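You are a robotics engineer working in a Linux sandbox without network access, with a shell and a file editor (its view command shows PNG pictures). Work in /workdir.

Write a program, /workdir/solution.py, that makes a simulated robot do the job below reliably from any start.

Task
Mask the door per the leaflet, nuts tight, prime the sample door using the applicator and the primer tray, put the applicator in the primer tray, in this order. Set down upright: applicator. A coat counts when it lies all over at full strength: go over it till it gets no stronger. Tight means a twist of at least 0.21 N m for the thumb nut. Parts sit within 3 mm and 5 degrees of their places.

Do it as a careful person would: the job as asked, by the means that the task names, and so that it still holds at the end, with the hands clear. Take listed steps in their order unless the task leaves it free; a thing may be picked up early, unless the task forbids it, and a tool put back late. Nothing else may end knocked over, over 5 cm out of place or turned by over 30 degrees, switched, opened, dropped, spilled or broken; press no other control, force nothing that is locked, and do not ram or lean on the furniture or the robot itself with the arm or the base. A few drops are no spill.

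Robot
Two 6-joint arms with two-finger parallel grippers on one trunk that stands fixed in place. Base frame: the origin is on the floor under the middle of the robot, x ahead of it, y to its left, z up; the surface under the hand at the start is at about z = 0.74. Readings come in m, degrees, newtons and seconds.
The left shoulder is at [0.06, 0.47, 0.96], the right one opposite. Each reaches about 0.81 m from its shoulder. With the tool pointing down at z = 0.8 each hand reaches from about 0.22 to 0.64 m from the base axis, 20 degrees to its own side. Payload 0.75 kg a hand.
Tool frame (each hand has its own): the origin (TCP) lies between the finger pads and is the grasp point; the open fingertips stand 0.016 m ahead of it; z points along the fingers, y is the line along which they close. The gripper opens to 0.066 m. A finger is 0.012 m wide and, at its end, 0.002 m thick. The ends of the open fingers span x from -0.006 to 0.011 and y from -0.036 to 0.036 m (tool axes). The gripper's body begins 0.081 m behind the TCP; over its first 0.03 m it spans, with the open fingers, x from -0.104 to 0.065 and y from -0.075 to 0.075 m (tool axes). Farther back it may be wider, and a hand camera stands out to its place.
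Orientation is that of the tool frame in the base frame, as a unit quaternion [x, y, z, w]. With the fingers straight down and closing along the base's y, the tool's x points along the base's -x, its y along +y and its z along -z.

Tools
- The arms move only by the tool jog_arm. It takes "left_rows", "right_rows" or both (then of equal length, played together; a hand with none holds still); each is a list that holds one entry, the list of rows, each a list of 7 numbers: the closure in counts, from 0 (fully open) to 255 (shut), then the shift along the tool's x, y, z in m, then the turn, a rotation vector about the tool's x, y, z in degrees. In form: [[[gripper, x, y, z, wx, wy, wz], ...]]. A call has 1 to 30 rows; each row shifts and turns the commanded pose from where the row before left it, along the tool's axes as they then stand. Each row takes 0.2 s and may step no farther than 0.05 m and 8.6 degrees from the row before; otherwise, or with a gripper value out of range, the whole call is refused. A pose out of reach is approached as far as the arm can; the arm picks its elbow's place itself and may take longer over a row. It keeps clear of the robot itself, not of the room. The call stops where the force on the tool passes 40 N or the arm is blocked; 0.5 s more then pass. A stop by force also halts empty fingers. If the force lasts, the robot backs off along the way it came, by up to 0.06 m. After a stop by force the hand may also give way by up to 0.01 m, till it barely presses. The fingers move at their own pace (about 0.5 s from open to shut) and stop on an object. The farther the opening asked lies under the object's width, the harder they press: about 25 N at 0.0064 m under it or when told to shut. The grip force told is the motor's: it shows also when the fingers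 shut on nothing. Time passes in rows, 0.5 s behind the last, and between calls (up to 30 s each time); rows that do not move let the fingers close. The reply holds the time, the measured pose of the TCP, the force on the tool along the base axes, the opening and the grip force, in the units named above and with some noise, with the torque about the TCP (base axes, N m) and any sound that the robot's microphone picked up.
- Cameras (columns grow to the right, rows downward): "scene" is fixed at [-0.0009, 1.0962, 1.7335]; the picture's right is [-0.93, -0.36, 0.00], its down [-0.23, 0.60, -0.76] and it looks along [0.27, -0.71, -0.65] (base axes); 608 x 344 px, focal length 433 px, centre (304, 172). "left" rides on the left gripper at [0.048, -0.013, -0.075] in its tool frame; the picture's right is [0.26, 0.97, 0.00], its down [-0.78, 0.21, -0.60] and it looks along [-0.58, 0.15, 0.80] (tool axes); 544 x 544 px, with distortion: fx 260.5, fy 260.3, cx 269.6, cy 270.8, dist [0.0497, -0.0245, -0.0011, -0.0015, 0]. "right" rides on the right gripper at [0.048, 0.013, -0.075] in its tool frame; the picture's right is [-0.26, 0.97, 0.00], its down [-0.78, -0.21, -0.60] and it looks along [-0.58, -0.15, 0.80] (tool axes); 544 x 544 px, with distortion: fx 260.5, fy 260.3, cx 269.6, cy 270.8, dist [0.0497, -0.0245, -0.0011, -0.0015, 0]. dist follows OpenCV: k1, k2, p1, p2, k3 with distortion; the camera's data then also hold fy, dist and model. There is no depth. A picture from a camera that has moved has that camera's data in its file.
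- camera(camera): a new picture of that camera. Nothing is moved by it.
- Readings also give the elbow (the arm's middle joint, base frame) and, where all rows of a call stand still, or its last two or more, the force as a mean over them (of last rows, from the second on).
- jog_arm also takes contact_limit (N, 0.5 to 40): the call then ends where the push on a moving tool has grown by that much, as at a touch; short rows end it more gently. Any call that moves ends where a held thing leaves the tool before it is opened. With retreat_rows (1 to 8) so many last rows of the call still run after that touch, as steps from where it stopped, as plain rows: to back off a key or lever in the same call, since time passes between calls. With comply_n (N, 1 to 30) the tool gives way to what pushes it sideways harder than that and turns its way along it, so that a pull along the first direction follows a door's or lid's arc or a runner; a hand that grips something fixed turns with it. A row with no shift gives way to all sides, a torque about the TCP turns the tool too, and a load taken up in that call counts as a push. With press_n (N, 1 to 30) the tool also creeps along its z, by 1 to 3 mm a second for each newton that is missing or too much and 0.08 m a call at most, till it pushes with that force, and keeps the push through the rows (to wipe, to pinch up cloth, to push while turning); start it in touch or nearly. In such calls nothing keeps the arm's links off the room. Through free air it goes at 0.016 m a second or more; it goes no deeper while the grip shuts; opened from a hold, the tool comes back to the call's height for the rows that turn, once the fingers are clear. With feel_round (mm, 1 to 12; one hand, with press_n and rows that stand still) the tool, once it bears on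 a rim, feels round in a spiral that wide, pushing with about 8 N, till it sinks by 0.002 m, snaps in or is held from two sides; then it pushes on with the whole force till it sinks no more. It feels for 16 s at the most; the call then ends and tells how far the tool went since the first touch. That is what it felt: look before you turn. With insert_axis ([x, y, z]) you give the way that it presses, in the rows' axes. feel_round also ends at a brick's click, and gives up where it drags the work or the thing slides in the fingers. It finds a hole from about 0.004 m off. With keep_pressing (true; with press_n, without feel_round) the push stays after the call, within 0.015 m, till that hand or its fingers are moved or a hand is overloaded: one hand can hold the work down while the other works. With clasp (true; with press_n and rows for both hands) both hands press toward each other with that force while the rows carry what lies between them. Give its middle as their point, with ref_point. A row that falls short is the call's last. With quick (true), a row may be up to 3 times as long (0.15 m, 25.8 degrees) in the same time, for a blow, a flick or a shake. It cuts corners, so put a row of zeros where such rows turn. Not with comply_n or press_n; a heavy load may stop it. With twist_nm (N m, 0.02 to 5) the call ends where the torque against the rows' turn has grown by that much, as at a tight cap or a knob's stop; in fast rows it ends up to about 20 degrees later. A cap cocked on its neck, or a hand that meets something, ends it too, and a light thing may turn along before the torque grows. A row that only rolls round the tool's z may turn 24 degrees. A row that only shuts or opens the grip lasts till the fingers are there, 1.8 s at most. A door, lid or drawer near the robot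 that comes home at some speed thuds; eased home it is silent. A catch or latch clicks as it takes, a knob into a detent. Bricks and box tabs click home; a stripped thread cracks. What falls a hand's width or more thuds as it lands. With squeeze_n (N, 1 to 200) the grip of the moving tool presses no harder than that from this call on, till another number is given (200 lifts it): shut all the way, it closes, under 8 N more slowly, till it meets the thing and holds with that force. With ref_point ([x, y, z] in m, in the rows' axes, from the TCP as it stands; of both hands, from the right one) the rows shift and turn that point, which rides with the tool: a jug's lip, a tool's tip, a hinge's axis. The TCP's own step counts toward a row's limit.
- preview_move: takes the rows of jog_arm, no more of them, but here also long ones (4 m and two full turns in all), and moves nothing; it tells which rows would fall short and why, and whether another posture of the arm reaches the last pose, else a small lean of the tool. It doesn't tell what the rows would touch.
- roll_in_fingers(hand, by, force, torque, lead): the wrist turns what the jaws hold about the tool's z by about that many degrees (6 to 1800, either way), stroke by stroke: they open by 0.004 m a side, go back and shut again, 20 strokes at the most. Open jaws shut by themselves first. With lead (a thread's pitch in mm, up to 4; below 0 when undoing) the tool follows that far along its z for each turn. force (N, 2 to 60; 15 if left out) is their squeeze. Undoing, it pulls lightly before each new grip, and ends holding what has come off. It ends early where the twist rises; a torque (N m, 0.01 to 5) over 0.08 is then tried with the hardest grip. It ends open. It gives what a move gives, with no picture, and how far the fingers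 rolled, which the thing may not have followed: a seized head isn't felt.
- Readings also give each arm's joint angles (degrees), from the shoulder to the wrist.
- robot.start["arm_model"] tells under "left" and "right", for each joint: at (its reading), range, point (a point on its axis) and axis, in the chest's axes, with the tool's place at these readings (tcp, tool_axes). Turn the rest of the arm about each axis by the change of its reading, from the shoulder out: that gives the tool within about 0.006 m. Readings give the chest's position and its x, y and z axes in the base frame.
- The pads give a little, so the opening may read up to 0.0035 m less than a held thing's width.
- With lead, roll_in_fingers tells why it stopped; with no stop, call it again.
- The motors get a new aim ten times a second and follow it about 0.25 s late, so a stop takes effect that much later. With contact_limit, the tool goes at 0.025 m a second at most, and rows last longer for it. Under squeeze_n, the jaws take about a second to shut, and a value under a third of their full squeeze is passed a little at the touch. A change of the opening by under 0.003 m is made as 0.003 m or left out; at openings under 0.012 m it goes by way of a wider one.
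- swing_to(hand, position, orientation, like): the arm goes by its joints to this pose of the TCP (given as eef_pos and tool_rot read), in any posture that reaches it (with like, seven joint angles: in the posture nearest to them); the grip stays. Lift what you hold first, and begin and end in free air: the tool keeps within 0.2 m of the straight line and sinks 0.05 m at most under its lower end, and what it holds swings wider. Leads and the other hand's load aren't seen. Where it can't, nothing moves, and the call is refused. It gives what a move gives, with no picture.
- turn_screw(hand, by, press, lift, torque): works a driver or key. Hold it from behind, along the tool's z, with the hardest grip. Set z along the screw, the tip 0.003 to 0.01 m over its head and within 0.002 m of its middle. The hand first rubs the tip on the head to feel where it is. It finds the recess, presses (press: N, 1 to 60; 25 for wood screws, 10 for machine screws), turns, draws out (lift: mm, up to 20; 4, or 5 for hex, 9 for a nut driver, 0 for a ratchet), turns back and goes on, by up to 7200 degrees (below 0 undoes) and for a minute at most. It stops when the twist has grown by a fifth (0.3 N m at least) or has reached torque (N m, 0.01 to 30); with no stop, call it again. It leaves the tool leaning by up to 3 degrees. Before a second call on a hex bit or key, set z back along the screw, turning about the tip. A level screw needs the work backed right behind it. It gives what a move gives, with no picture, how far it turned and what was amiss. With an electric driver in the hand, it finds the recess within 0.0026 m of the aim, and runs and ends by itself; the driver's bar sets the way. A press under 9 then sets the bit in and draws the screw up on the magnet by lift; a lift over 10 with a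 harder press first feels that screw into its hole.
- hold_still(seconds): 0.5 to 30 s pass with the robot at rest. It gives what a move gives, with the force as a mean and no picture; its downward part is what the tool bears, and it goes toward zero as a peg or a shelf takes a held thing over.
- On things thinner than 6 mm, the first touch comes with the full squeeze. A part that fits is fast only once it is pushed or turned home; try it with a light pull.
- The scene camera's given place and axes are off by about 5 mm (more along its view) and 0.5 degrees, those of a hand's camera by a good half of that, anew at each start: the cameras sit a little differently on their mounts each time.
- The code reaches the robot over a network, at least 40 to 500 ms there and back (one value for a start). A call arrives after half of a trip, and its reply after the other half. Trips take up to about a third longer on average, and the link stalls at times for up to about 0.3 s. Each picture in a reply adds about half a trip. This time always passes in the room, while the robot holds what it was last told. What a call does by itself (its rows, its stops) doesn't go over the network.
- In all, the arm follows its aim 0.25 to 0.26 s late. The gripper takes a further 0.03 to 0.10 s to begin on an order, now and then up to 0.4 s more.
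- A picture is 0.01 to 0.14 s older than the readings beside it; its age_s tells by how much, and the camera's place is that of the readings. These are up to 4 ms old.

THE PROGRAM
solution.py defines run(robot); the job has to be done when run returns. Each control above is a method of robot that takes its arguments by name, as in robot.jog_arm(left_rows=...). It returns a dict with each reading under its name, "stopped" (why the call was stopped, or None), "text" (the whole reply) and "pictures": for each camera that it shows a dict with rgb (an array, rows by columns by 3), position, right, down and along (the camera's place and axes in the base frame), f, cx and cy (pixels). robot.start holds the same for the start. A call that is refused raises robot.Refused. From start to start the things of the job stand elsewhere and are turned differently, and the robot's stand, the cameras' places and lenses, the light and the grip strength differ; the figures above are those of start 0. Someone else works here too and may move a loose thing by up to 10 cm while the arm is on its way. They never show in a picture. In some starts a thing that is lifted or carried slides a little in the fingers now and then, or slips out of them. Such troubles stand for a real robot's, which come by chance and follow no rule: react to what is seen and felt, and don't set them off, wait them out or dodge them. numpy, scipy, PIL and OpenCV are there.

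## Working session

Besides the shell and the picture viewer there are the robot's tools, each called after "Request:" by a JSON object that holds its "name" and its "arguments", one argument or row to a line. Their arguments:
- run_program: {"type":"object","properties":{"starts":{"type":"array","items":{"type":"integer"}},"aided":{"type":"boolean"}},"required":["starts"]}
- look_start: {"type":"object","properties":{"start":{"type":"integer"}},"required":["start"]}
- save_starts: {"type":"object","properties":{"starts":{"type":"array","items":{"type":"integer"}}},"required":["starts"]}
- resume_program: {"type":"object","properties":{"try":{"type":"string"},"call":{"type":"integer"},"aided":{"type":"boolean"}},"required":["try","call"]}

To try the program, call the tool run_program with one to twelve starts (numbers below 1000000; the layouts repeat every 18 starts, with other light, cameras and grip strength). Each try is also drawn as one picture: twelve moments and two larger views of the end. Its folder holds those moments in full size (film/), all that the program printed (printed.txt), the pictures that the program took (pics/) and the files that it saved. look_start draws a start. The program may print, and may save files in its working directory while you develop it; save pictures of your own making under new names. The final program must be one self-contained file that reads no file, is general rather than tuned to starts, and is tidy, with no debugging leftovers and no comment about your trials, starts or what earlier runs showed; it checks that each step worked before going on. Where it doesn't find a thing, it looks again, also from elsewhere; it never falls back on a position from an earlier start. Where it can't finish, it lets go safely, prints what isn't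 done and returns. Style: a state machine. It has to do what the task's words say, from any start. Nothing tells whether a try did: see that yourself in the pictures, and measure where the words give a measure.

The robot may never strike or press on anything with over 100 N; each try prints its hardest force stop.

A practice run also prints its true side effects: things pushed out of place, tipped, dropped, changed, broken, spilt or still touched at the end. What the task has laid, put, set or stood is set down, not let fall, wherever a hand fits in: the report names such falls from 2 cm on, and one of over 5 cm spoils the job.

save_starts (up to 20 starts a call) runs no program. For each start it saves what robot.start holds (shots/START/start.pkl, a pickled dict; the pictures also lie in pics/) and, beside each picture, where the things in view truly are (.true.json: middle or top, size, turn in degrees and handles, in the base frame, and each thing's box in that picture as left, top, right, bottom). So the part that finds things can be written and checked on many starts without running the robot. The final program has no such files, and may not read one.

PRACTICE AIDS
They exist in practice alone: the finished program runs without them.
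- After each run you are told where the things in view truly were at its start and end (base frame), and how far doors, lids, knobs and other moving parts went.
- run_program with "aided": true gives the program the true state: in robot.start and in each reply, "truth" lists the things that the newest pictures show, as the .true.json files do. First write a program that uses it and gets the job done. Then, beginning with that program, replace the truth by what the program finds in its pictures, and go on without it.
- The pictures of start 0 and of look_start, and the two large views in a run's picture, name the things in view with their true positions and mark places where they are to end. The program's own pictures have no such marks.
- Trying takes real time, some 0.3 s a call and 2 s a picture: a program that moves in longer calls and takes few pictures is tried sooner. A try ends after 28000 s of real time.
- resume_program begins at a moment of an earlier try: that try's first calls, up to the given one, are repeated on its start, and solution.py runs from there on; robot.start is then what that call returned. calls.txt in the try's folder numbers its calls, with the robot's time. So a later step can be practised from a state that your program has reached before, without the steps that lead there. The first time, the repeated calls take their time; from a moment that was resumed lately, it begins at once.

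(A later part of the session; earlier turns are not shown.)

```bash
cd /workdir; cat src/d_arm.py src/f_cell.py
```

```text
from c_eye import *


# ---------------------------------------------------------------- one arm

OPEN_WIDTH = 0.066
CAMERA_PLACE = np.array([0.0482, -0.0128, -0.0746])  # in the left tool's frame; the right one is its mirror image


def lofted(sections, spacing):
    """Points on the skin of a body along the tool's z, given by sections (z, x0, x1, y0, y1)."""
    sections = np.array(sections)
    points = []
    for near, far in zip(sections, sections[1:]):
        for z, x0, x1, y0, y1 in np.linspace(near, far, 2 + int(abs(far[0] - near[0]) / spacing)):
            xs, ys = (np.linspace(a, b, 2 + int((b - a) / spacing)) for a, b in ((x0, x1), (y0, y1)))
            points += [(x, y, z) for x in xs for y in ys if x in (x0, x1) or y in (y0, y1) or z == sections[0, 0]]
    return np.unique(np.round(points, 5), axis=0)


FINGER = lofted([(0.016, -0.003, 0.009, 0.0, 0.003), (-0.036, -0.014, 0.018, 0.002, 0.028)], 0.006)
KNUCKLE = lofted([(-0.036, -0.014, 0.018, 0.002, 0.028), (-0.050, -0.017, 0.031, 0.003, 0.031),
                  (-0.081, -0.021, 0.026, 0.004, 0.035)], 0.012)
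RAIL = lofted([(-0.064, -0.03, -0.02, -0.08, 0.08), (-0.1, -0.03, -0.02, -0.08, 0.08)], 0.02)
BODY = np.concatenate([lofted([(near, *span), (far, *span)], 0.018) for near, far, *span in (
    (-0.081, -0.105, -0.024, 0.024, -0.075, 0.075), (-0.081, -0.150, -0.104, -0.030, -0.026, 0.026),
    (-0.070, -0.105, 0.030, 0.065, -0.030, 0.030), (-0.105, -0.230, -0.030, 0.030, -0.030, 0.030))])


def finger_solids(width):
    return [(part + (0, width / 2, 0)) * (1, side, 1) for part in (FINGER, KNUCKLE) for side in (1, -1)]


@functools.lru_cache(None)
def hand_points(width):
    """Points on the hand, each with the room that it wants besides as a fourth number."""
    parts = zip(finger_solids(width) + [BODY], (0, 0, 0.003, 0.003, 0.007))
    return np.concatenate([np.c_[points, np.full(len(points), room)] for points, room in parts])


def closure_for(width):
    return int(np.clip(round(255 * (1 - width / OPEN_WIDTH)), 0, 255))


class Arm:
    """An arm with its hand camera: corrects its readings by a calibration and leads its joints past friction."""

    # Joint zeros, shoulder place and tilt, camera mount, sag of the joints under load.
    USUAL = np.r_[np.zeros(17), np.array([0, -0.02, -0.09, -0.19, -0.09, 0]) * DEG]
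    SPREAD = np.r_[np.array([3, 1.5, 1, 3, 2, 2.5]) * DEG, 0.03, 0.03, 0.005, [0.5 * DEG] * 2,
                   [0.004] * 3, [0.25 * DEG] * 3, np.array([1e-3, 0.03, 0.08, 0.15, 0.1, 1e-3]) * DEG]
    GIVE = np.array([0.45, 0.41, 0.23, 2.0, 0.62, 0.0]) * DEG  # of the joints' drives, per newton metre

    def __init__(self, robot, name, base):
        self.robot, self.name = robot, name
        self.side = 1 if name == 'left' else -1
        self.shoulder = np.array(robot.start['arm_model'][name]['point'][1])
        self.base = base
        self.errors = self.USUAL.copy()
        self.sightings = []
        self.closure = self.closure_sent = 0
        self.parked = False
        self.load = self.grasp = self.hold = None
        self.note(robot.start)
        picture = robot.start['pictures'][name]
        tool, camera = self.root @ forward(self.read), camera_pose(picture)
        self.mount = frame(tool[:3, :3].T @ camera[:3, :3], CAMERA_PLACE * (1, self.side, 1))
        self.camera_offset = (camera - tool @ self.mount)[:3, 3]  # between the pictures' data and the readings
        self.cast = colour_cast(picture['rgb'])
        self.aim = self.read.copy()

    def note(self, reply):
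        """Takes in the readings of a reply, merging the joint angles and the pose for their digits."""
        self.reply = reply
        self.root = frame(np.array(reply['chest axes']).T, reply['chest position']) @ frame(at=self.shoulder)
        q = np.delete(reply[f'{self.name}_joint angles'], 2) * DEG * np.where([1, 0, 0, 1, 0, 1], -self.side, 1)
        tool = frame(Rotation.from_quat(reply[f'{self.name}_tool_rot']).as_matrix(), reply[f'{self.name}_eef_pos'])
        weight = np.repeat([10.0, 0.9], 3)
        slopes = jacobian(q) * weight[:, None]
        miss = change_of(forward(q), inverse(self.root) @ tool) * weight
        self.read = q + np.linalg.solve(slopes.T @ slopes + np.eye(6), slopes.T @ miss)
        self.width = reply[f'{self.name}_width']

    # -- calibration

    def true_joints(self, read, errors):
        return read + errors[:6] + errors[17:] * gravity_load(read)

    def true_root(self, errors):
        return nudged(self.base @ self.root, np.r_[errors[6:11], 0])

    def tool_at(self, read, errors=None):
        errors = self.errors if errors is None else errors
        return self.true_root(errors) @ forward(self.true_joints(read, errors))

    def camera_at(self, read, errors=None):
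        errors = self.errors if errors is None else errors
        return self.tool_at(read, errors) @ nudged(self.mount, errors[11:17])

    @property
    def tool(self):
        return self.tool_at(self.read)

    def solve(self, tool, leeway=0.0):
        """The readings at which the tool truly has this pose; None where the arm cannot get there."""
        q = backward(inverse(self.true_root(self.errors)) @ tool)
        if q is None:
            return None
        read = 2 * q - self.true_joints(q, self.errors)
        return read if (read > JOINT_LOW - leeway).all() and (read < JOINT_HIGH + leeway).all() else None

    def bearing(self, point):
        """The heading from the shoulder to a point."""
        x, y, _ = point - self.true_root(self.errors)[:3, 3]
        return np.arctan2(y, x)

    def nearest(self, tool, leeway):
        """The readings for this pose, drawn in toward the shoulder as far as need be."""
        inward = -rot_z(self.bearing(tool[:3, 3]))[:, 0]
        reads = (self.solve(shifted(tool, pull * inward), leeway) for pull in 0.001 * np.arange(11) ** 2)
        return next((read for read in reads if read is not None), None)

    def calibrate(self):
        """Fits the errors of the arm and its camera to all its sightings of the door."""
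        def misses(scaled):
            errors = self.USUAL + scaled * self.SPREAD
            return np.concatenate([scaled] + [weight @ change_of(np.eye(4), self.camera_at(read, errors) @ door)
                                              for read, door, weight in self.sightings])

        result = least_squares(misses, (self.errors - self.USUAL) / self.SPREAD, loss='soft_l1', f_scale=2, max_nfev=15)
        self.errors = self.USUAL + result.x * self.SPREAD

    def sight(self, view, fit):
        doubt = 4 * np.linalg.inv(fit.information + np.eye(6)) + np.diag(np.repeat([2e-4, 8e-4], 3) ** 2)
        self.sightings.append((view.read, inverse(view.pose) @ fit.pose, np.linalg.cholesky(np.linalg.inv(doubt)).T))
        self.calibrate()

    def look(self):
        picture = self.robot.camera(camera=self.name)['pictures'][self.name]
        read = backward(inverse(self.root) @ shifted(camera_pose(picture), -self.camera_offset) @ inverse(self.mount))
        view = View(picture, self.camera_at(read), self.cast)
        view.read = read
        return view.past([apply(self.tool_at(read), s) for s in finger_solids(self.width) + [RAIL]])

    # -- motion

    def slack(self, q):
        """How far the command lies from each joint when its friction bears nothing."""
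        load = gravity_load(q)
        return np.array([0, 0.17 - 0.185 * load[1], -0.15, -load[3], -0.11 - 0.5 * load[4], 0]) * DEG

    def breakaway(self, q, way):
        """How much farther it must lie for the joint to move this way."""
        load = gravity_load(q)[1]
        rising = [0.16, 0.35 + 0.066 * load, 0.38, 0.18, 0.25, 0.08]
        falling = [0.17, 0.3 + 0.15 * load, 0.42, 0.18, 0.26, 0.08]
        return way * np.where(way > 0, rising, falling) * DEG

    def felt_aim(self):
        """Where the command stands, judged from the motors' force."""
        _, points, axes = linkage(self.read)
        force = self.reply.get(f'{self.name}_mean force', self.reply[f'{self.name}_contact_force'])
        strain = np.cross(axes, points[3] - points) @ force + axes @ self.reply[f'{self.name}_ft_torque']
        return self.read + self.slack(self.read) - strain * self.GIVE

    def send(self, aims):
        """Plays commanded joint angles as rows, after the fingers have gone to their closure."""
        rows, last = [[self.closure] + [0.0] * 6] * (self.closure != self.closure_sent), forward(self.aim)
        for aim in aims:
            step = inverse(last) @ forward(aim)
            turn = vector_of(step[:3, :3])
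            parts = 1 + int(max(np.linalg.norm(step[:3, 3]) / 0.049, np.linalg.norm(turn) / (8.5 * DEG)))
            for k in range(parts):
                shift = turn_of(-turn * k / parts) @ step[:3, 3] / parts
                rows.append([self.closure, *np.round(np.r_[shift, turn / parts / DEG], 7).tolist()])
            last = forward(aim)
        self.aim, self.closure_sent, self.parked = np.array(aims[-1]), self.closure, False
        for k in range(0, len(rows), 30):
            self.note(self.robot.jog_arm(**{f'{self.name}_rows': [rows[k:k + 30]]}))
            if self.reply['stopped']:
                self.aim = self.felt_aim()
                raise Stopped(f'the {self.name} arm was stopped: {self.reply["stopped"]}')

    def led(self, path):
        """The commands that take the joints through these readings."""
        aims, far, way = [], self.read, np.zeros(6)
        for q in path:
            way = np.where(np.abs(q - far) > 0.06 * DEG, np.sign(q - far), way)
            far = np.where((q - far) * way > 0, q, far)
            aims.append(q + self.slack(q) + self.breakaway(q, way))
        return aims

    def play(self, path, rest=True, free=True):
        """Moves through joint readings, one a row; at rest no joint is left creeping.

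        Only in free air does the motors' force tell where the command stands.
        """
        if free:
            self.aim = self.felt_aim()
        aims = self.led(path)
        if rest:
            aims += [aims[-1]] * 2 + [path[-1] + self.slack(path[-1])] * 4
        self.send(aims)

    def swing(self, stops, pace=1.0, rest=True):
        """Goes by the joints from stop to stop, easing into each."""
        path = []
        for start, end in zip([self.read, *stops], stops):
            places = [forward(q)[:3, 3] for q in np.linspace(start, end, 9)]
            length = np.linalg.norm(np.diff(places, axis=0), axis=1).sum()
            count = 2 + int(max(length / 0.028, np.abs(end - start).max() / (5 * DEG)) / pace)
            path += list(start + np.outer(1 - np.cos(np.arange(1, count + 1) * np.pi / count), end - start) / 2)
        self.play(path, rest)

    def trace(self, poses, **options):
        """Moves the tool through these poses, one a row."""
        path = [self.nearest(pose, 6 * DEG) for pose in poses]
        if any(q is None for q in path):
            raise Trouble(f'the {self.name} arm does not reach')
        self.play(path, **options)

    def glide(self, end, step=0.006, **options):
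        self.trace(line(self.tool, end, step), **options)

    def settle(self, goal, tolerance, point=np.zeros(3), swivel=0.03, tries=6):
        """Corrects with as few joints as will do, till a point that rides with the tool is at its place.

        An error of heading counts as a shift at the swivel's distance.
        """
        weight = np.array([1, 1, 0.5, 0.035, 0.035, swivel])
        for _ in range(tries):
            tool = self.tool
            miss = change_of(tool @ frame(at=point), goal @ frame(at=point)) * weight
            if np.linalg.norm(miss) < tolerance:
                return True
            slopes = np.array([change_of(tool @ frame(at=point), self.tool_at(self.read + 1e-4 * e) @ frame(at=point))
                               for e in np.eye(6)]).T * 1e4 * weight[:, None]
            options = []
            for used in itertools.product((0, 1), (0, 1) if abs(miss[2]) > 0.0015 else (0,), *[(0, 1)] * 4):
                step = np.linalg.lstsq(slopes * used, miss, rcond=1e-6)[0] * used
                options.append((np.sum((slopes @ step - miss) ** 2) + sum(used) * 0.00025 ** 2, step))
            self.play([self.read + min(options, key=lambda option: option[0])[1]])
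        return False

    @property
    def holding(self):
        return self.load is not None and self.width > self.grasp.span - 0.006

    def grip(self, width):
        self.closure = closure_for(width)
        self.send([self.aim] * 2)
from e_bench import *


# ---------------------------------------------------------------- the work cell

TABLE_HEIGHT, TABLE_EDGE = 0.74, -0.185
LONGEST_SLIDE = 0.012  # in the fingers, before a thing is gripped anew


def panel_poses(turn, margin):
    """Poses of the pad at this turn: in the middle of the panel, then in each corner at a margin from the walls."""
    room = PANEL - np.abs(rot_z(turn)[:2, :2]) @ PAD - 2 * margin
    return [frame(rot_z(turn), (x, y, PANEL_TOP)) for x, y in [(0, 0), *rectangle(*room)]]


class Cell:
    """The robot with all that it has found out about the table."""

    def __init__(self, robot):
        self.robot = robot
        self.base = inverse(frame(at=self.door_place() + TABLE_HEIGHT * UP))
        self.arms = [Arm(robot, name, self.base) for name in ('left', 'right')]
        self.fixed = fixed_boxes(self.base)
        self.leaflet = [(np.eye(4), (0.2, -0.32, 0), (0.4, 0.35, 0.12)),  # ample room for it till it has been seen
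                        (np.eye(4), (0.26, -0.32, 0), (0.4, 0.35, 0.28))]
        self.things = []
        self.views = []
        self.handled = set()

    def door_place(self):
        """Roughly where the door lies, in the base frame with the table at height zero."""
        pictures = self.robot.start['pictures']
        for _ in range(3):
            views = [View(picture, shifted(camera_pose(picture), -TABLE_HEIGHT * UP), colour_cast(picture['rgb']))
                     for picture in pictures.values()]
            score, pose = max((best_places([view], 'wood', DOOR.prisms[0][0], DOOR_TOP, (0.15, -0.5), (0.85, 0.5),
                                           np.arange(-30, 31, 5) * DEG, 1, 0.005)[0] for view in views),
                              key=lambda found: found[0])
            if score > 0.45:
                return pose[:3, 3]
            pictures = {name: self.robot.camera(camera=name)['pictures'][name] for name in pictures}
        raise Trouble('the door is not to be seen')

    def loose(self, kind):
        return [thing for thing in self.things if thing.kind is kind and not thing.mounted]

    def space(self, *without):
        return Space(self.fixed + self.leaflet + [box for t in self.things if t not in without for box in t.boxes()])

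    # -- getting about

    def swept(self, arm):
        """Points on the hand and on its load."""
        points = hand_points(round(max(arm.width, OPEN_WIDTH * (1 - arm.closure / 255)), 3))
        if arm.load:
< truncated lines 307-314 >
...ase, (0.30, arm.side * 0.47, 1.0)))
            arm.swing(route(arm, goal, self.space(), self.swept(arm)), 1.3, False)
            arm.parked = True

    def travel(self, arm, goal, pace=1.0, rest=True):
        """Moves an arm by a free way, with the other one parked."""
        for other in self.arms:
            if other is not arm:
                self.park(other)
        arm.swing(route(arm, goal, self.space(arm.load), self.swept(arm)), pace, rest)

    # -- looking

    def calibration_poses(self, arm, count):
        """The readings for looks at the door that tell most about the arm's errors."""
        random, space, choices = np.random.default_rng(len(self.views)), self.space(), []
        for _ in range(3000):
            lean, bank, roll, distance = random.uniform((-15, -25, -100, 0.2), (50, 25, 100, 0.3))
            axes = pointing(arm.bearing(np.zeros(3)), lean * DEG, bank * DEG) @ rot_z(roll * DEG)
            tool = sighted(arm, axes, DOOR_TOP * UP, distance)
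            read, strays = arm.solve(tool), [shifted(tool, by) for by in ((0.05, 0, 0), -0.05 * UP)]
            if read is not None and min(space.clearance(stray, hand_points(OPEN_WIDTH)) for stray in strays) >= 0.03:
                back = inverse(arm.camera_at(read))
                slopes = np.array([change_of(np.eye(4), arm.camera_at(read, arm.errors + 1e-3 * error) @ back)
                                   for error in np.diag(arm.SPREAD)]) / np.repeat([3e-7, 1.5e-6], 3)
                choices.append((read, slopes @ slopes.T))
                if len(choices) == 120:
                    break
        known, chosen = np.eye(len(arm.SPREAD)), []
        while choices and len(chosen) < count:
            read, gain = choices.pop(np.argmax([np.linalg.slogdet(known + gain)[1] for _, gain in choices]))
            known += gain
            chosen.append(read)
        return chosen

    def calibrate(self, arm):
        """Looks at the bare door from all round to learn where the hand and its camera truly are."""
        poses, views = self.calibration_poses(arm, 10), []
        while poses:
            arm.swing([poses.pop(np.argmin([np.abs(read - arm.read).max() for read in poses]))], 1.3, False)
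            view, guess = arm.look(), np.eye(4)
            if len(arm.sightings) < 2:
                guess = best_places([view], 'wood', DOOR.prisms[0][0], DOOR_TOP, (-0.25, -0.25), (0.25, 0.25),
                                    np.arange(-10, 11, 5) * DEG, 1, 0.004)[0][1]
            fit = Fit(DOOR, guess, [view], [0.03] * 3 + [0.08] * 3, (30, 16, 8, 4, 3))
            if fit.count > 100 and fit.share > 0.7:
                arm.sight(view, fit)
            views.append(view)
        for view in views:
            view.pose = arm.camera_at(view.read)
        self.views += views

    def scan(self, arm, swerve=0.0):
        """Looks over the arm's side of the table from above."""
        for x, y in ((0.0, 0.0), (-0.19, 0.0), (-0.15, 0.16), (0.08, 0.18), (0.06, 0.44), (-0.12, 0.40)):
            tool = viewpoint(arm, self.space(), np.array([x, arm.side * y, 0]), 0.33, 5 * DEG, swerve)
            if tool is not None:
                self.travel(arm, tool, 1.3, False)
                self.views.append(arm.look())

    def past_others(self, pose, view, *without):
        """The view without the things that stand higher than this pose and may hide it."""
        higher = [thing for thing in self.things if thing not in without and thing.pose[2, 3] > pose[2, 3] + 0.004]
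        return view.past([solid for thing in higher for solid in thing.solids()])

    def locate(self, kind, views, guesses, doubt, *without):
        """The sound fits of things of a kind near these poses, apart from one another and the rest; best first."""
        def vacant(pose):
            clear = Space(taken).clearance(pose, np.r_[middle, 0.004][None], False) > 0
            return clear and (pose[2, 3] > 0.02 or jig.clearance(pose, np.array([[0, 0, 0.005, 0]]), False) > 0)

        taken = self.leaflet + [box for thing in self.things if thing not in without for box in thing.boxes()]
        jig, middle, fits, best = Space(self.fixed), kind.shape.prisms[0][2] * UP, [], []
        for guess in filter(vacant, guesses):
            near = [self.past_others(guess, view, *without) for view in clearest(views, apply(guess, middle), 5)]
            fit = near and refit(kind, guess, near, doubt=doubt)
            if fit and np.linalg.norm((fit.pose - guess)[:3, 3]) < 0.025:
                fits.append(fit)
        for fit in sorted(fits, key=lambda fit: 1.5 * fit.pose[2, 3] - fit.quality):  # one view does not tell heights
            if vacant(fit.pose):
                taken += Thing(kind, fit.pose).boxes()
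                best.append(fit)
        return best

    def search(self, kind, hints, wanted):
        """Finds things upright on the table or else, if their kind has been handled, wherever they may have got to."""
        guesses = hints + likely_places(kind, self.views, np.eye(4))
        fits = self.locate(kind, self.views, guesses, LEVEL)
        if kind in self.handled and sum(fit.quality > CLEAR_FIT for fit in fits) < wanted:
            for rest, floor in list(itertools.product(kind.rests, FLOORS))[1:]:
                guesses += likely_places(kind, self.views, shifted(rest, floor * UP))
            fits = self.locate(kind, self.views, guesses, LEVEL if kind is THUMB_NUT else ASKEW)
            fits = [fit for fit in fits if fit.quality > 0.55 or fit.count > 100]
        return [Thing(kind, fit.pose) for fit in fits[:wanted]]

    def take_stock(self):
        """Renews the list of loose things from the views; tells whether all have been found."""
        hints = {kind: [thing.pose for thing in self.loose(kind)] for kind in KINDS}
        self.things = [thing for thing in self.things if thing.mounted]
        for kind in KINDS:
            wanted = kind.count - sum(thing.kind is kind for thing in self.things)
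            if wanted:
                self.things += self.search(kind, hints[kind], wanted)
        return len(self.things) == sum(kind.count for kind in KINDS)

    def check(self, thing, view, reaches):
        """Updates a resting thing's pose from a view; tells whether it shows there, and no better elsewhere."""
        fit = refit(thing.kind, thing.pose, [self.past_others(thing.pose, view, thing)], reaches)
        if fit and fit.quality < CLEAR_FIT:
            place, rest = thing.pose[:2, 3], shifted(thing.pose, thing.pose[:3, 3] * (-1, -1, 0))
            guesses = likely_places(thing.kind, [view], rest, place - 0.25, place + 0.25)
            for rival in self.locate(thing.kind, [view], guesses, LEVEL, thing):
                if rival.count > 1.2 * fit.count and np.linalg.norm((rival.pose - fit.pose)[:3, 3]) > 0.01:
                    return False
        if fit:
            thing.pose = fit.pose
        return fit is not None

    def look(self, arm):
        """A view from the hand. It also tells how a load sits in the fingers, in which it may have slid down."""
        thing, view = arm.load, arm.look()
        if thing:
            if not arm.holding:
                raise Trouble(f'the {thing.kind.name} is not in the fingers')
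            tool, best = arm.tool_at(view.read), None
            for slide in (0, 0.007, 0.014, 0.021):
                fit = Fit(thing.kind.shape, shifted(tool @ inverse(arm.hold), -slide * UP), [view],
                          [0.004, 0.001, 0.004, 1 * DEG, 4 * DEG, 1 * DEG], axes=tool[:3, :3])
                if best is None or fit.count > 1.2 * best.count + 2:
                    best = fit
                if best.share > 0.7:
                    break
            if best.sound:
                arm.hold = inverse(best.pose) @ tool
            thing.pose = arm.tool @ inverse(arm.hold)
        return view

    def watch(self, arm, thing, reaches=(30, 16, 8, 4, 3)):
        """Makes sure that a resting thing and its neighbours are still where they were."""
        view = self.look(arm)
        if not self.check(thing, view, reaches):
            raise Trouble(f'the {thing.kind.name} is not where it was')
        for other in self.things:
            near = np.linalg.norm((other.pose - thing.pose)[:3, 3]) < 0.2
            if near and not other.mounted and other not in (thing, arm.load):
                hiding = [solid for t in self.things if t is not other for solid in t.solids()]
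                if filled(other.kind.shape, other.pose, [view.past(hiding)]) < 0.25:
                    raise Trouble(f'the {other.kind.name} is not where it was')

    # -- handling

    def take(self, arm, thing, grasp):
        """Picks a thing up, looking at it on the way down."""
        arm.closure = 0
        self.travel(arm, backed_off(thing.pose @ grasp.tool))
        self.watch(arm, thing)
        arm.closure = closure_for(grasp.opening)
        arm.glide(shifted(thing.pose @ grasp.tool, 0.002 * UP))
        self.watch(arm, thing, (16, 8, 4, 3))
        arm.settle(thing.pose @ grasp.tool, 0.0018, thing.kind.pad)
        self.handled.add(thing.kind)
        arm.grip(0)
        if abs(arm.width + 0.001 - grasp.span) > 0.004:
            raise Trouble(f'the fingers have missed the {thing.kind.name}')
        arm.load, arm.grasp, arm.hold = thing, grasp, inverse(thing.pose) @ arm.tool
        arm.glide(shifted(arm.tool, 0.03 * UP))
        self.look(arm)

    def hover(self, arm, pose, height):
        """Carries the load to a height over this pose and sees how it sits in the fingers there."""
        self.travel(arm, shifted(pose @ arm.hold, (height + 0.015) * UP), rest=False)
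        self.look(arm)
        arm.glide(shifted(pose @ arm.hold, height * UP))
        self.look(arm)

    def release(self, arm):
        arm.grip(arm.grasp.opening)
        arm.load = None
        arm.glide(backed_off(arm.tool))

    def set_down(self, arm, pose):
        """Lowers the load till it stands at this pose, and lets go."""
        thing = arm.load
        arm.glide(shifted(pose @ arm.hold, -0.004 * UP), 0.004)
        thing.pose = arm.tool @ inverse(arm.hold)
        if thing.pose[2, 3] - pose[2, 3] > 0.007:
            raise Trouble(f'the {thing.kind.name} has met something on its way down')
        thing.pose = shifted(pose, (thing.pose - pose)[:3, 3] * (1, 1, 0))
        self.release(arm)
        self.watch(arm, thing)

    def put(self, arm, station):
        pose = station.best(arm, arm.grasp)[1][0]
        self.hover(arm, pose, 0.015)
        self.set_down(arm, pose)

    def station(self, thing, poses, period=None):
        """A choice of single poses, each also turned by the thing's period or by another."""
        return Station([[turned] for pose in poses for turned in thing.kind.alike(pose, period)], self.space(thing))

    def resting_places(self, thing):
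        """Stations where a thing can be left for a while; a wet one only on the panel."""
        kind, space, poses = thing.kind, self.space(thing), []
        turns = np.arange(0, max(kind.period - DEG, DEG), 30 * DEG)
        if not thing.wet:
            rim = np.c_[kind.shape.points, np.full(len(kind.shape.points), 0.015)]
            beside = (-0.34, -0.26, -0.21, -0.17, 0.17, 0.21, 0.26)
            for x, y, turn in itertools.product((-0.12, -0.05, 0.03), beside, turns):
                pose = frame(rot_z(turn), (x, y, 0))
                if apply(pose, rim[:, :3])[:, 0].min() > TABLE_EDGE and space.clearance(pose, rim, False) > 0:
                    poses.append(pose)
        if thing.wet or kind is THUMB_NUT:
            poses += [pose for turn in turns for pose in panel_poses(turn, 0.007)]
        if kind is SIDE and len(self.loose(SIDE)) == 2 and not self.loose(END):  # across the end shields' handles
            poses += [frame(rot_z(side * 90 * DEG), (0, 0, DOOR_TOP + 0.018)) for side in (1, -1)]
        return [Station([[turned] for turned in kind.alike(pose)], space) for pose in poses]

    def turning_places(self, thing):
        """Stations where a thing that has toppled can be laid down turned, for a grip from another side."""
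        if thing.pose[2, 2] > 0.9:
            return []
        space, pivot = self.space(thing), frame(at=apply(thing.pose, thing.kind.grip))
        poses = [pivot @ frame(rot_z(turn)) @ inverse(pivot) @ thing.pose for turn in np.arange(1, 12) * 30 * DEG]
        body = np.c_[thing.kind.shape.points, np.zeros(len(thing.kind.shape.points))]
        least = min(0.003, space.clearance(thing.pose, body, False) - 0.001)
        return [Station([[turned] for turned in thing.kind.alike(pose)], space) for pose in poses
                if space.clearance(pose, body, False) > least]

    def plan(self, thing, here, goals, later):
        """The first leg of the best way to the goals: cost, arm, grasp, and the resting place if it needs one."""
        best = (*best_leg(self.arms, thing.kind, [here, *goals], later), None)
        if best[0] > REGRASP_COST * (1.3 + len(later)):
            for place in self.resting_places(thing) + self.turning_places(thing):
                onward = best_leg(self.arms, thing.kind, [*goals, place], later)[0] + REGRASP_COST
                if onward < best[0]:
                    cost, arm, grasp = best_leg(self.arms, thing.kind, [here, place])
                    best = min(best, (cost + onward, arm, grasp, place), key=lambda option: option[0])
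        return best

    def holder(self):
        return next((arm for arm in self.arms if arm.load), None)

    def put_aside(self, arm, onward=lambda place: 0):
        """Leaves the load at the resting place that costs least with the onward way from it."""
        best = cheapest([(place.best(arm, arm.grasp)[0], place) for place in self.resting_places(arm.load)], onward)
        if best is None:
            raise Trouble(f'there is no place to leave the {arm.load.kind.name}')
        self.put(arm, best[1])

    def fetch(self, thing, goals, later=()):
        """Gets a thing into a hand that can work with it at all goals; gives that arm and the first goal's poses."""
        arm = self.holder()
        if arm and (np.linalg.norm((arm.hold - arm.grasp.tool)[:3, 3]) > LONGEST_SLIDE or
                    max(goal.best(arm, arm.grasp)[0] for goal in goals) > 1.5 * REGRASP_COST):
            self.put_aside(arm, lambda place: min(100, best_leg(self.arms, thing.kind, [*goals, place], later)[0]))
        for _ in range(3):
            if not self.holder():
                here = self.station(thing, [thing.pose])
                _, arm, grasp, place = self.plan(thing, here, goals, later)
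                if arm is None:
                    break
                thing.pose = here.best(arm, grasp)[1][0]
                self.take(arm, thing, grasp)
                if place:
                    self.put(arm, place)
        if not self.holder():
            raise Trouble(f'the {thing.kind.name} cannot be brought to its place')
        return arm, goals[0].best(arm, arm.grasp)[1]
```

```bash
cd /workdir; cat src/a_geo.py src/b_shapes.py src/c_eye.py
```

```text
"""Masks the sample door, tightens the thumb nuts, primes the panel and puts the applicator in the tray.

Lengths are in metres, angles in radians. The work frame has its origin on the table under the middle of
the door, x away from the robot, y to its left and z up.
"""
import contextlib
import copy
import enum
import functools
import itertools

import cv2
import numpy as np
from scipy.optimize import least_squares
from scipy.spatial.transform import Rotation

DEG = np.pi / 180
UP = np.array([0.0, 0.0, 1.0])


class Trouble(Exception):
    """A step did not work out."""


class Stopped(Trouble):
    """A move was cut short."""


# ---------------------------------------------------------------- geometry

def rot_x(a):
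    c, s = np.cos(a), np.sin(a)
    return np.array([[1, 0, 0], [0, c, -s], [0, s, c]])


def rot_y(a):
    c, s = np.cos(a), np.sin(a)
    return np.array([[c, 0, s], [0, 1, 0], [-s, 0, c]])


def rot_z(a):
    c, s = np.cos(a), np.sin(a)
    return np.array([[c, -s, 0], [s, c, 0], [0, 0, 1]])


def frame(rot=np.eye(3), at=(0, 0, 0)):
    pose = np.eye(4)
    pose[:3, :3], pose[:3, 3] = rot, at
    return pose


def inverse(pose):
    return frame(pose[:3, :3].T, -pose[:3, :3].T @ pose[:3, 3])


def apply(pose, points):
    return np.asarray(points) @ pose[:3, :3].T + pose[:3, 3]


def turn_of(vector):
    return cv2.Rodrigues(np.asarray(vector, float))[0]


def vector_of(rot):
    return Rotation.from_matrix(rot).as_rotvec()


def nudged(pose, change):
    """The pose shifted by change[:3] and turned by change[3:] about its own origin, in the outer axes."""
    return frame(turn_of(change[3:]) @ pose[:3, :3], pose[:3, 3] + change[:3])


def change_of(start, end):
    return np.r_[end[:3, 3] - start[:3, 3], vector_of(end[:3, :3] @ start[:3, :3].T)]


def shifted(pose, by):
    return frame(pose[:3, :3], pose[:3, 3] + by)


def line(start, end, step):
    """Poses along a straight move, a step apart."""
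    change = change_of(start, end)
    count = 1 + int(max(np.linalg.norm(change[:3]), 0.15 * np.linalg.norm(change[3:])) / step)
    return [nudged(start, change * k / count) for k in range(1, count + 1)]


def spiral(radii, depths, turns):
    """Shifts that wind round the upright, eight to a turn, from the first radius and depth to the last."""
    part = np.linspace(0, 1, round(8 * turns))
    radius, angle = np.interp(part, (0, 1), radii), 2 * np.pi * turns * part
    return np.c_[radius * np.cos(angle), radius * np.sin(angle), -np.interp(part, (0, 1), depths)]


def unit(vector):
    return vector / np.linalg.norm(vector, axis=-1, keepdims=True)


def pointing(heading, lean=0.0, bank=0.0):
    """Tool axes: fingers down, leaning toward the heading, with the camera on the side they come from."""
    return rot_z(heading) @ rot_y(-lean) @ rot_x(bank) @ np.diag([-1.0, 1.0, -1.0])


# ---------------------------------------------------------------- kinematics, from the shoulder

UPPER_ARM, FOREARM, HAND_LENGTH = np.array([0.0595, 0.0, 0.3]), 0.3, 0.1998
UPPER_LENGTH, UPPER_BEND = np.linalg.norm(UPPER_ARM), np.arctan2(UPPER_ARM[0], UPPER_ARM[2])
JOINT_LOW = np.array([-120, -95, 28, -160, 14, -165]) * DEG
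JOINT_HIGH = np.array([120, 66, 160, 160, 120, 165]) * DEG


def linkage(q):
    """The tool's pose, and a point on and the direction of each joint's axis."""
    r0 = rot_z(q[0])
    r1 = r0 @ rot_y(q[1])
    r2 = r1 @ rot_y(q[2])
    r3 = r2 @ rot_z(q[3])
    r4 = r3 @ rot_y(q[4])
    elbow = r1 @ UPPER_ARM
    wrist = elbow + FOREARM * r2[:, 2]
    points = np.array([np.zeros(3), np.zeros(3), elbow, wrist, wrist, wrist])
    axes = np.array([UP, r0[:, 1], r0[:, 1], r2[:, 2], r3[:, 1], r4[:, 2]])
    return frame(r4 @ rot_z(q[5]), wrist + HAND_LENGTH * r4[:, 2]), points, axes


def forward(q):
    return linkage(q)[0]


def jacobian(q):
    tool, points, axes = linkage(q)
    return np.vstack([np.cross(axes, tool[:3, 3] - points).T, axes.T])


def backward(tool):
    """The joint angles for a pose of the tool, elbow up; None where it is too far."""
    wrist = tool[:3, 3] - HAND_LENGTH * tool[:3, 2]
    span = np.linalg.norm(wrist)
    if not 0.05 < span < UPPER_LENGTH + FOREARM:
        return None
    lift = np.arccos((UPPER_LENGTH ** 2 + span ** 2 - FOREARM ** 2) / (2 * UPPER_LENGTH * span))
    bend = np.arccos((span ** 2 - UPPER_LENGTH ** 2 - FOREARM ** 2) / (2 * UPPER_LENGTH * FOREARM))
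    q0 = np.arctan2(wrist[1], wrist[0])
    q1 = np.arctan2(np.hypot(wrist[0], wrist[1]), wrist[2]) - lift - UPPER_BEND
    q2 = bend + UPPER_BEND
    m = (rot_z(q0) @ rot_y(q1 + q2)).T @ tool[:3, :3]
    return np.array([q0, q1, q2, np.arctan2(m[1, 2], m[0, 2]), np.arccos(np.clip(m[2, 2], -1, 1)),
                     np.arctan2(m[2, 1], -m[2, 0])])


def gravity_load(q):
    """Roughly the torque of the arm's own weight at each joint."""
    tool, points, axes = linkage(q)
    centres = np.array([points[2] / 2, (points[2] + points[3]) / 2, points[3] + 0.08 * tool[:3, 2]])
    carried = np.array([[7.8, 6.9, 7.8]] * 2 + [[0, 6.9, 7.8]] + [[0, 0, 7.8]] * 3)
    lever = carried @ centres - carried.sum(1)[:, None] * points
    return lever[:, 0] * axes[:, 1] - lever[:, 1] * axes[:, 0]
from a_geo import *


# ---------------------------------------------------------------- shapes

def rectangle(length, width, x=0.0, y=0.0):
    return np.array([(-1, -1), (1, -1), (1, 1), (-1, 1)]) * (length / 2, width / 2) + (x, y)


def rounded(length, width, radius):
    turns = (np.arange(4)[:, None] + [0, 0.5, 1] + 2) * np.pi / 2
    arcs = radius * np.stack([np.cos(turns), np.sin(turns)], -1)
    return (rectangle(length - 2 * radius, width - 2 * radius)[:, None] + arcs).reshape(-1, 2)


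def circle(diameter, x=0.0, y=0.0, corners=20):
    a = np.arange(corners) * 2 * np.pi / corners
    return np.c_[np.cos(a), np.sin(a)] * diameter / 2 + (x, y)


def edge(start, end, outward, face_a, face_b):
    """Samples along an edge: place, direction, the side away from the colour, and its two faces' normals."""
    count = max(1, int(np.linalg.norm(end - start) / 0.003))
    places = start + np.outer((np.arange(count) + 0.5) / count, end - start)
    return np.array([(p, unit(end - start), outward, face_a, face_b) for p in places])


def sides(polygon):
    """Each side of a polygon as its ends and its outward normal; a clockwise polygon is a hole."""
    ends = np.c_[polygon, np.zeros(len(polygon))]
    return [(a, b, unit(np.cross(b - a, UP))) for a, b in zip(ends, np.roll(ends, -1, 0))]


def prism_edges(polygon, low, high, upright=True, rounding=0.0):
    """Samples along the edges of an upright prism whose top edges may be rounded."""
    walls = sides(polygon)
    slopes = np.array([(0, 0, 22.5), (22.5, 45, 67.5), (67.5, 90, 90)] if rounding else [(0, 45, 90)]) * DEG
    found = []
    for (a, b, out), (_, _, before) in zip(walls, walls[-1:] + walls[:-1]):
        for angles in slopes:
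            below, normal, above = np.outer(np.cos(angles), out) + np.outer(np.sin(angles), UP)
            rise = high * UP + rounding * (normal - out - UP)
            found.append(edge(a + rise, b + rise, normal, below, above))
        found.append(edge(a + low * UP, b + low * UP, out - UP, out, -UP))
        if upright:
            found.append(edge(a + low * UP, a + (high - rounding) * UP, out + before, out, before))
    return np.concatenate(found)


def flat_edges(polygon, height):
    return np.concatenate([edge(a + height * UP, b + height * UP, out, UP, -UP) for a, b, out in sides(polygon)])


class Shape:
    """A thing of one colour made of upright prisms, each given as polygon, foot and top.

    Holes go through the first prism. Marks are further borders of the colour, lines are steps within it.
    """

    def __init__(self, colour, prisms, holes=(), marks=(), edges=None, lines=None, roundings=(0, 0)):
        self.colour, self.prisms, self.lines = colour, prisms, lines
        self.detail = 8 if holes else 4  # how many pixels off the marks may be sought
        outer = [prism_edges(*prism, rounding=rounding) for prism, rounding in zip(prisms, roundings)]
        self.solids = [e[:, 0] for e in outer]
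        self.edges = np.concatenate(outer) if edges is None else edges
        self.holes = np.array([(x, y, prisms[0][2] - PLATE) for x, y in holes] or [(0, 0, 0)])
        self.marks = [*marks, *(prism_edges(circle(0.009, x, y, 10)[::-1], *prisms[0][1:], False) for x, y in holes)]
        self.face = flat_edges(prisms[0][0], prisms[0][2])[:, 0]
        self.points = np.concatenate([s[::max(1, len(s) // 120)] for s in self.solids])
        self.boxes = [(np.r_[p.min(0), low], np.r_[p.max(0), high]) for p, low, high in prisms]


DOOR_TOP, PANEL_TOP, PLATE = 0.030, 0.024, 0.003
PANEL = np.array([0.090, 0.150])
POST_X, PIN_Y, PIN_TOP, STUD_TOP = 0.108, 0.100, 0.0465, 0.050
DOOR = Shape('wood', [(rectangle(0.180, 0.240), 0.012, DOOR_TOP)],
             edges=flat_edges(rectangle(0.179, 0.239), DOOR_TOP),
             lines=flat_edges(rectangle(*PANEL + 0.0005)[::-1], DOOR_TOP))
END_SHIELD = Shape('blue', [(rectangle(0.244, 0.050), 0.0015, PLATE), (rectangle(0.054, 0.013), PLATE, 0.021)],
                   [(x, 0) for x in (-POST_X, POST_X)])
HOLE_Y, HANDLE_Y = 0.0245, -0.0205
SIDE_SHIELD = Shape('orange', [(rectangle(0.250, 0.077), 0.0045, 2 * PLATE),
                               (rectangle(0.058, 0.014, 0, HANDLE_Y), 2 * PLATE, 0.022)],
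                    [(x, HOLE_Y) for x in (-PIN_Y, 0, PIN_Y)])
NUT = Shape('black', [(circle(0.0277), 0.0175, 0.028), (circle(0.0175), 0.0, 0.0175)],
            marks=[flat_edges(circle(0.0085, corners=12), 0.028)])
PAD = np.array([0.060, 0.040])
APPLICATOR = Shape('green', [(rounded(*PAD, 0.002), 0.010, 0.016), (rounded(0.044, 0.022, 0.004), 0.016, 0.058)],
                   roundings=(0.002, 0.004))
PRIMER, PRIMER_TOP = np.array([0.103, 0.093]), 0.010
TRAY = Shape('black', [(rounded(0.110, 0.100, 0.007), 0.002, 0.018)],
             marks=[prism_edges(rectangle(*PRIMER)[::-1], PRIMER_TOP - 0.0015, 0.018, False)])
from b_shapes import *


# ---------------------------------------------------------------- seeing

def camera_pose(picture):
    u, _, vt = np.linalg.svd(np.c_[picture['right'], picture['down'], picture['along']])
    return frame(u @ vt, picture['position'])


def chroma(rgb):
    """Log ratios of red and of blue to green, and the brightness."""
    level = np.log(cv2.GaussianBlur(rgb.astype(np.float32), (0, 0), 0.8) + 8)
    return level[..., 0] - level[..., 1], level[..., 2] - level[..., 1], np.exp(level.mean(2)) - 8


def colour_cast(rgb):
    """The chroma and the brightness of the greys in a picture."""
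    red, blue, light = chroma(rgb)
    grey = (light > 62) & (light < 227) & (np.hypot(red, blue) < 0.25)
    greys = np.c_[red[grey], blue[grey], light[grey]]
    cast = np.median(greys, 0)
    for _ in range(3):
        cast = np.median(greys[np.linalg.norm(greys[:, :2] - cast[:2], axis=1) < 0.1], 0)
    return cast


def sample(image, pixels, outside=0, mode=cv2.INTER_LINEAR):
    pixels = pixels.astype(np.float32)
    return cv2.remap(image, pixels[..., 0], pixels[..., 1], mode, borderValue=outside)


def grown(mask, size):
    return cv2.dilate(mask.astype(np.uint8), np.ones((size, size), np.uint8)) > 0


class View:
    """A picture freed of lens distortion and colour cast, with its camera's pose in the work frame."""

    def __init__(self, picture, pose, cast):
        self.pose = pose
        self.focal = np.array([picture['f'], picture.get('fy', picture['f'])])
        self.centre = np.array([picture['cx'], picture['cy']])
        matrix = np.array([[self.focal[0], 0, self.centre[0]], [0, self.focal[1], self.centre[1]], [0, 0, 1]])
        self.size = picture['rgb'].shape[:2]
        maps = cv2.initUndistortRectifyMap(matrix, np.array(picture.get('dist', np.zeros(5)), float), None,
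                                           matrix, self.size[::-1], cv2.CV_32FC1)
        self.rgb = cv2.remap(picture['rgb'], *maps, cv2.INTER_CUBIC)
        self.blind = grown(cv2.remap(np.ones(self.size, np.uint8), *maps, cv2.INTER_NEAREST) == 0, 7)
        self.balance = np.float32(np.exp([-cast[0], 0, -cast[1]]))
        red, blue, light = chroma(self.rgb)
        red, blue, warm = red - cast[0], blue - cast[1], red - blue - cast[0] + cast[1]
        wood = (warm > 0.16) & (warm < 0.7) & (blue < -0.1) & (red > -0.03) & (light > 70)
        wood |= (self.rgb[..., :2].min(2) > 240) & (blue < -0.05) & (warm < 0.7)  # overexposed
        if wood.any():
            wood &= light > 0.66 * np.percentile(light[wood], 70)
        plain = np.hypot(red, blue) < 0.3
        value = cv2.GaussianBlur(self.rgb * self.balance, (0, 0), 0.8).max(2)
        lit = np.float32(value > 0.65 * cast[2]) + 0.01
        around = cv2.blur(value * lit, (121, 121)) / cv2.blur(lit, (121, 121))
        gleaming = (red > 0.24) & (blue < -0.1) & (light > 170) | (blue < -0.25) & (self.rgb[..., 0] > 240)
        mirroring = (red > 0.1) & (value < 0.6 * cast[2])  # black next to a side shield
        self.masks = {'wood': wood,
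                      'black': plain & (value < np.maximum(0.78 * around, 0.45 * cast[2])) | mirroring,
                      'orange': (blue < -0.25) & (warm > 0.62) & (red > 0.2) & (light > 35) | gleaming,
                      'blue': (warm < -0.24) & (blue > 0.14) & (light > 45),
                      'green': (red + blue < -0.36) & (red < -0.2) & (light > 30),
                      'pale': plain & (light > 0.8 * cast[2])}
        self.dark = grown(~grown(~plain | (light > 58), 7), 9)

    def past(self, solids):
        """This view, taking what these bodies cover as unseen."""
        view = copy.copy(self)
        view.blind = self.blind | grown(self.cover(solids), 9)
        return view

    def hidden(self, colour):
        """Where a thing of this colour could be without showing."""
        return self.blind if colour in ('black', 'pale') else self.blind & ~self.masks[colour] | self.dark

    def contrast(self, colour, pixels):
        """Is greater at pixels of this colour than at those round it."""
        r, g, b = np.moveaxis(sample(self.rgb, pixels, mode=cv2.INTER_CUBIC) * self.balance, -1, 0)
        return {'wood': 0.6 * r + 0.4 * g, 'blue': b - r, 'orange': r - b, 'green': g - (r + b) / 2,
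                'black': -np.max([r, g, b], 0)}[colour]

    def project(self, points):
        """Pixels and depths of points."""
        seen = (points - self.pose[:3, 3]) @ self.pose[:3, :3]
        return seen[..., :2] / np.maximum(seen[..., 2:], 1e-4) * self.focal + self.centre, seen[..., 2]

    def cover(self, solids):
        """The mask of convex bodies, each given by points on its edges."""
        mask = np.zeros(self.size, np.uint8)
        for solid in solids:
            pixels, depth = self.project(solid)
            pixels = pixels[(depth > 0.004) & (np.abs(pixels).max(1) < 20000)]
            if len(pixels) > 2:
                cv2.fillConvexPoly(mask, cv2.convexHull(np.round(pixels * 8).astype(np.int32)), 1, shift=3)
        return mask > 0

    def outline(self, edges, pose):
        """Of these edge samples, those on the outline: their places, pixels and outward normals."""
        eye = apply(inverse(pose), self.pose[:3, 3]) - edges[:, 0]
        edges = edges[(eye * edges[:, 3]).sum(1) * (eye * edges[:, 4]).sum(1) < 0]
        pixels, depth = self.project(apply(pose, edges[:, 0]))
        along, outward = (self.project(apply(pose, edges[:, 0] + 1e-4 * edges[:, k]))[0] - pixels for k in (1, 2))
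        normals = unit(along[:, ::-1] * (1, -1) + 1e-12)
        normals *= np.sign((normals * outward).sum(1))[:, None]
        inside = (depth > 0.02) & (pixels > 4).all(1) & (pixels < np.array(self.size[::-1]) - 5).all(1)
        return edges[inside, 0], pixels[inside], normals[inside]

    def match(self, shape, pose, reach):
        """Pairs samples of the shape's outline with the nearest edges of its colour.

        Gives the places on the shape, the pixels found, the normals, and how many samples should show.
        """
        def across(pixels, steps):
            return pixels[:, None] + np.asarray(steps, float)[:, None] * normals[:, None]

        places, pixels, normals = self.outline(shape.edges, pose)
        if len(places) and len(shape.solids) > 1:
            body = self.cover([apply(pose, s) for s in shape.solids]).astype(np.float32)
            clear = sample(body, across(pixels, [2.5]))[:, 0] < 0.5
            places, pixels, normals = places[clear], pixels[clear], normals[clear]
        extras = [self.outline(mark, pose) for mark in shape.marks] if reach <= shape.detail else []
        searched = len(places) + sum(len(e[0]) for e in extras)
        if shape.lines is not None and reach <= 4:
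            extras.append(self.outline(shape.lines, pose))
        places, pixels, normals = (np.concatenate(x) for x in zip((places, pixels, normals), *extras))
        if not len(places):
            return places, pixels, normals, 0
        hidden, colour = (m.astype(np.float32) for m in (self.hidden(shape.colour), self.masks[shape.colour]))
        due = (sample(hidden, across(pixels, [-3, 0, 3]), 1).max(1) < 0.01).sum()
        steps = np.arange(-reach - 2, reach + 3.0)
        inside = sample(colour, across(pixels, steps)) > 0.5
        ends = inside[:, :-3] & inside[:, 1:-2] & ~inside[:, 2:-1] & ~inside[:, 3:]
        if shape.colour == 'black':  # it may gleam and its shadow is as dark, so only sharp edges tell
            value = 20 - self.contrast('black', across(pixels, steps))
            rise = value[:, 3:] / value[:, :-3]
            ends = (rise > 1.2) & (rise == cv2.dilate(rise, np.ones((1, 5), np.uint8)))
        distance = np.where(ends, steps[1:-2] + 0.5, 1e3)
        distance = distance[np.arange(len(places)), np.abs(distance).argmin(1)]
        distance[searched:] = np.where(inside[searched:, reach - 1], 0, 1e3)
        good = distance < 1e3
        pixels = pixels + (good * distance)[:, None] * normals
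        good &= sample(hidden, across(pixels, [-3, 0, 3]), 1).max(1) < 0.01
        steps = np.arange(-4, 4.01, 0.25)
        profile = sum(self.contrast(shape.colour, across(pixels + k * normals[:, ::-1] * (1, -1), steps))
                      for k in (-0.8, 0, 0.8)) / 3
        slope = profile[:, :-4] - profile[:, 4:]
        good &= slope.max(1) > 6
        slope = np.maximum(slope - 0.5 * slope.max(1, keepdims=True), 0)
        pixels = pixels + (slope @ steps[2:-2] / (slope.sum(1) + 1e-9))[:, None] * normals
        return places[good], pixels[good], normals[good], due


class Fit:
    """The pose at which a shape's outline lies on the edges of its colour in some views.

    The spread tells how far the guess may be off, along and about the given axes.
    """

    def __init__(self, shape, guess, views, spread, reaches=(16, 8, 4, 3), axes=np.eye(3)):
        self.pose, self.count, self.share = guess, 0, 0.0
        scaled = np.kron(np.eye(2), axes) / spread
        prior = scaled @ scaled.T
        for reach in np.repeat(reaches, 2):
            matches = [view.match(shape, self.pose, reach) for view in views]
            if sum(len(m[0]) for m in matches) < 8:
                return
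            scale = max(0.5, reach / 6)
            for _ in range(4):
                misses, slopes = (np.concatenate(x) for x in zip(*map(self.misfit, views, matches)))
                weighted = slopes.T / (scale ** 2 + misses ** 2)
                self.information = weighted @ slopes
                pull = weighted @ misses + prior @ change_of(guess, self.pose)
                self.pose = nudged(self.pose, -np.linalg.solve(self.information + prior, pull))
        self.count = int((np.abs(misses) < 1.2).sum())
        self.share = self.count / max(1, sum(m[3] for m in matches))

    @property
    def sound(self):
        return self.count >= 12 and self.share > 0.35

    def misfit(self, view, match):
        places, found, normals, _ = match
        points = apply(self.pose, places)
        pixels, depth = view.project(points)
        pull = np.c_[normals * view.focal, -((pixels - view.centre) * normals).sum(1)] / depth[:, None]
        pull = pull @ view.pose[:3, :3].T
        return ((pixels - found) * normals).sum(1), np.c_[pull, np.cross(points - self.pose[:3, 3], pull)]


def evidence(views, colour, height, low, high, cell):
    """A map of a level plane: up to 1 where the views show the colour, down to -1 where they show another."""
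    grid = np.stack(np.meshgrid(*(np.arange(a, b, cell) for a, b in zip(low, high)), [height], indexing='ij'), -1)
    votes, voters = np.zeros((2,) + grid.shape[:2], np.float32)
    for view in views:
        pixels, depth = view.project(grid[:, :, 0])
        seen = (depth > 0.03) & (sample(view.hidden(colour).astype(np.float32), pixels, 1) < 0.5)
        votes += seen * (2 * sample(view.masks[colour].astype(np.float32), pixels) - 1)
        voters += seen
    return votes / np.maximum(voters, 1)


def best_places(views, colour, polygon, height, low, high, yaws, count, cell=0.003):
    """Where on a level plane the colour best fills the polygon and ends at its rim: scores and poses."""
    chart = evidence(views, colour, height, low, high, cell)
    half = int(np.linalg.norm(polygon, axis=1).max() / cell) + 5
    scores = []
    for yaw in yaws:
        inner = np.zeros((2 * half + 1,) * 2, np.uint8)
        corners = polygon @ rot_z(yaw)[:2, :2].T / cell + half
        cv2.fillConvexPoly(inner, np.round(corners[:, ::-1] * 8).astype(np.int32), 1, shift=3)
        rim = grown(inner, 7) & ~grown(inner, 3)
        pattern = 0.65 * inner / inner.sum() - 0.35 * rim / rim.sum()
        scores.append(cv2.filter2D(chart, -1, pattern.astype(np.float32), borderType=cv2.BORDER_CONSTANT))
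    best, turn = np.max(scores, 0), np.argmax(scores, 0)
    found = []
    for _ in range(count):
        i, j = np.unravel_index(best.argmax(), best.shape)
        found.append((best[i, j], frame(rot_z(yaws[turn[i, j]]), (low[0] + i * cell, low[1] + j * cell, 0))))
        cv2.circle(best, (int(j), int(i)), int(0.7 * np.ptp(polygon, axis=0).min() / cell), -1.0, -1)
    return found
```

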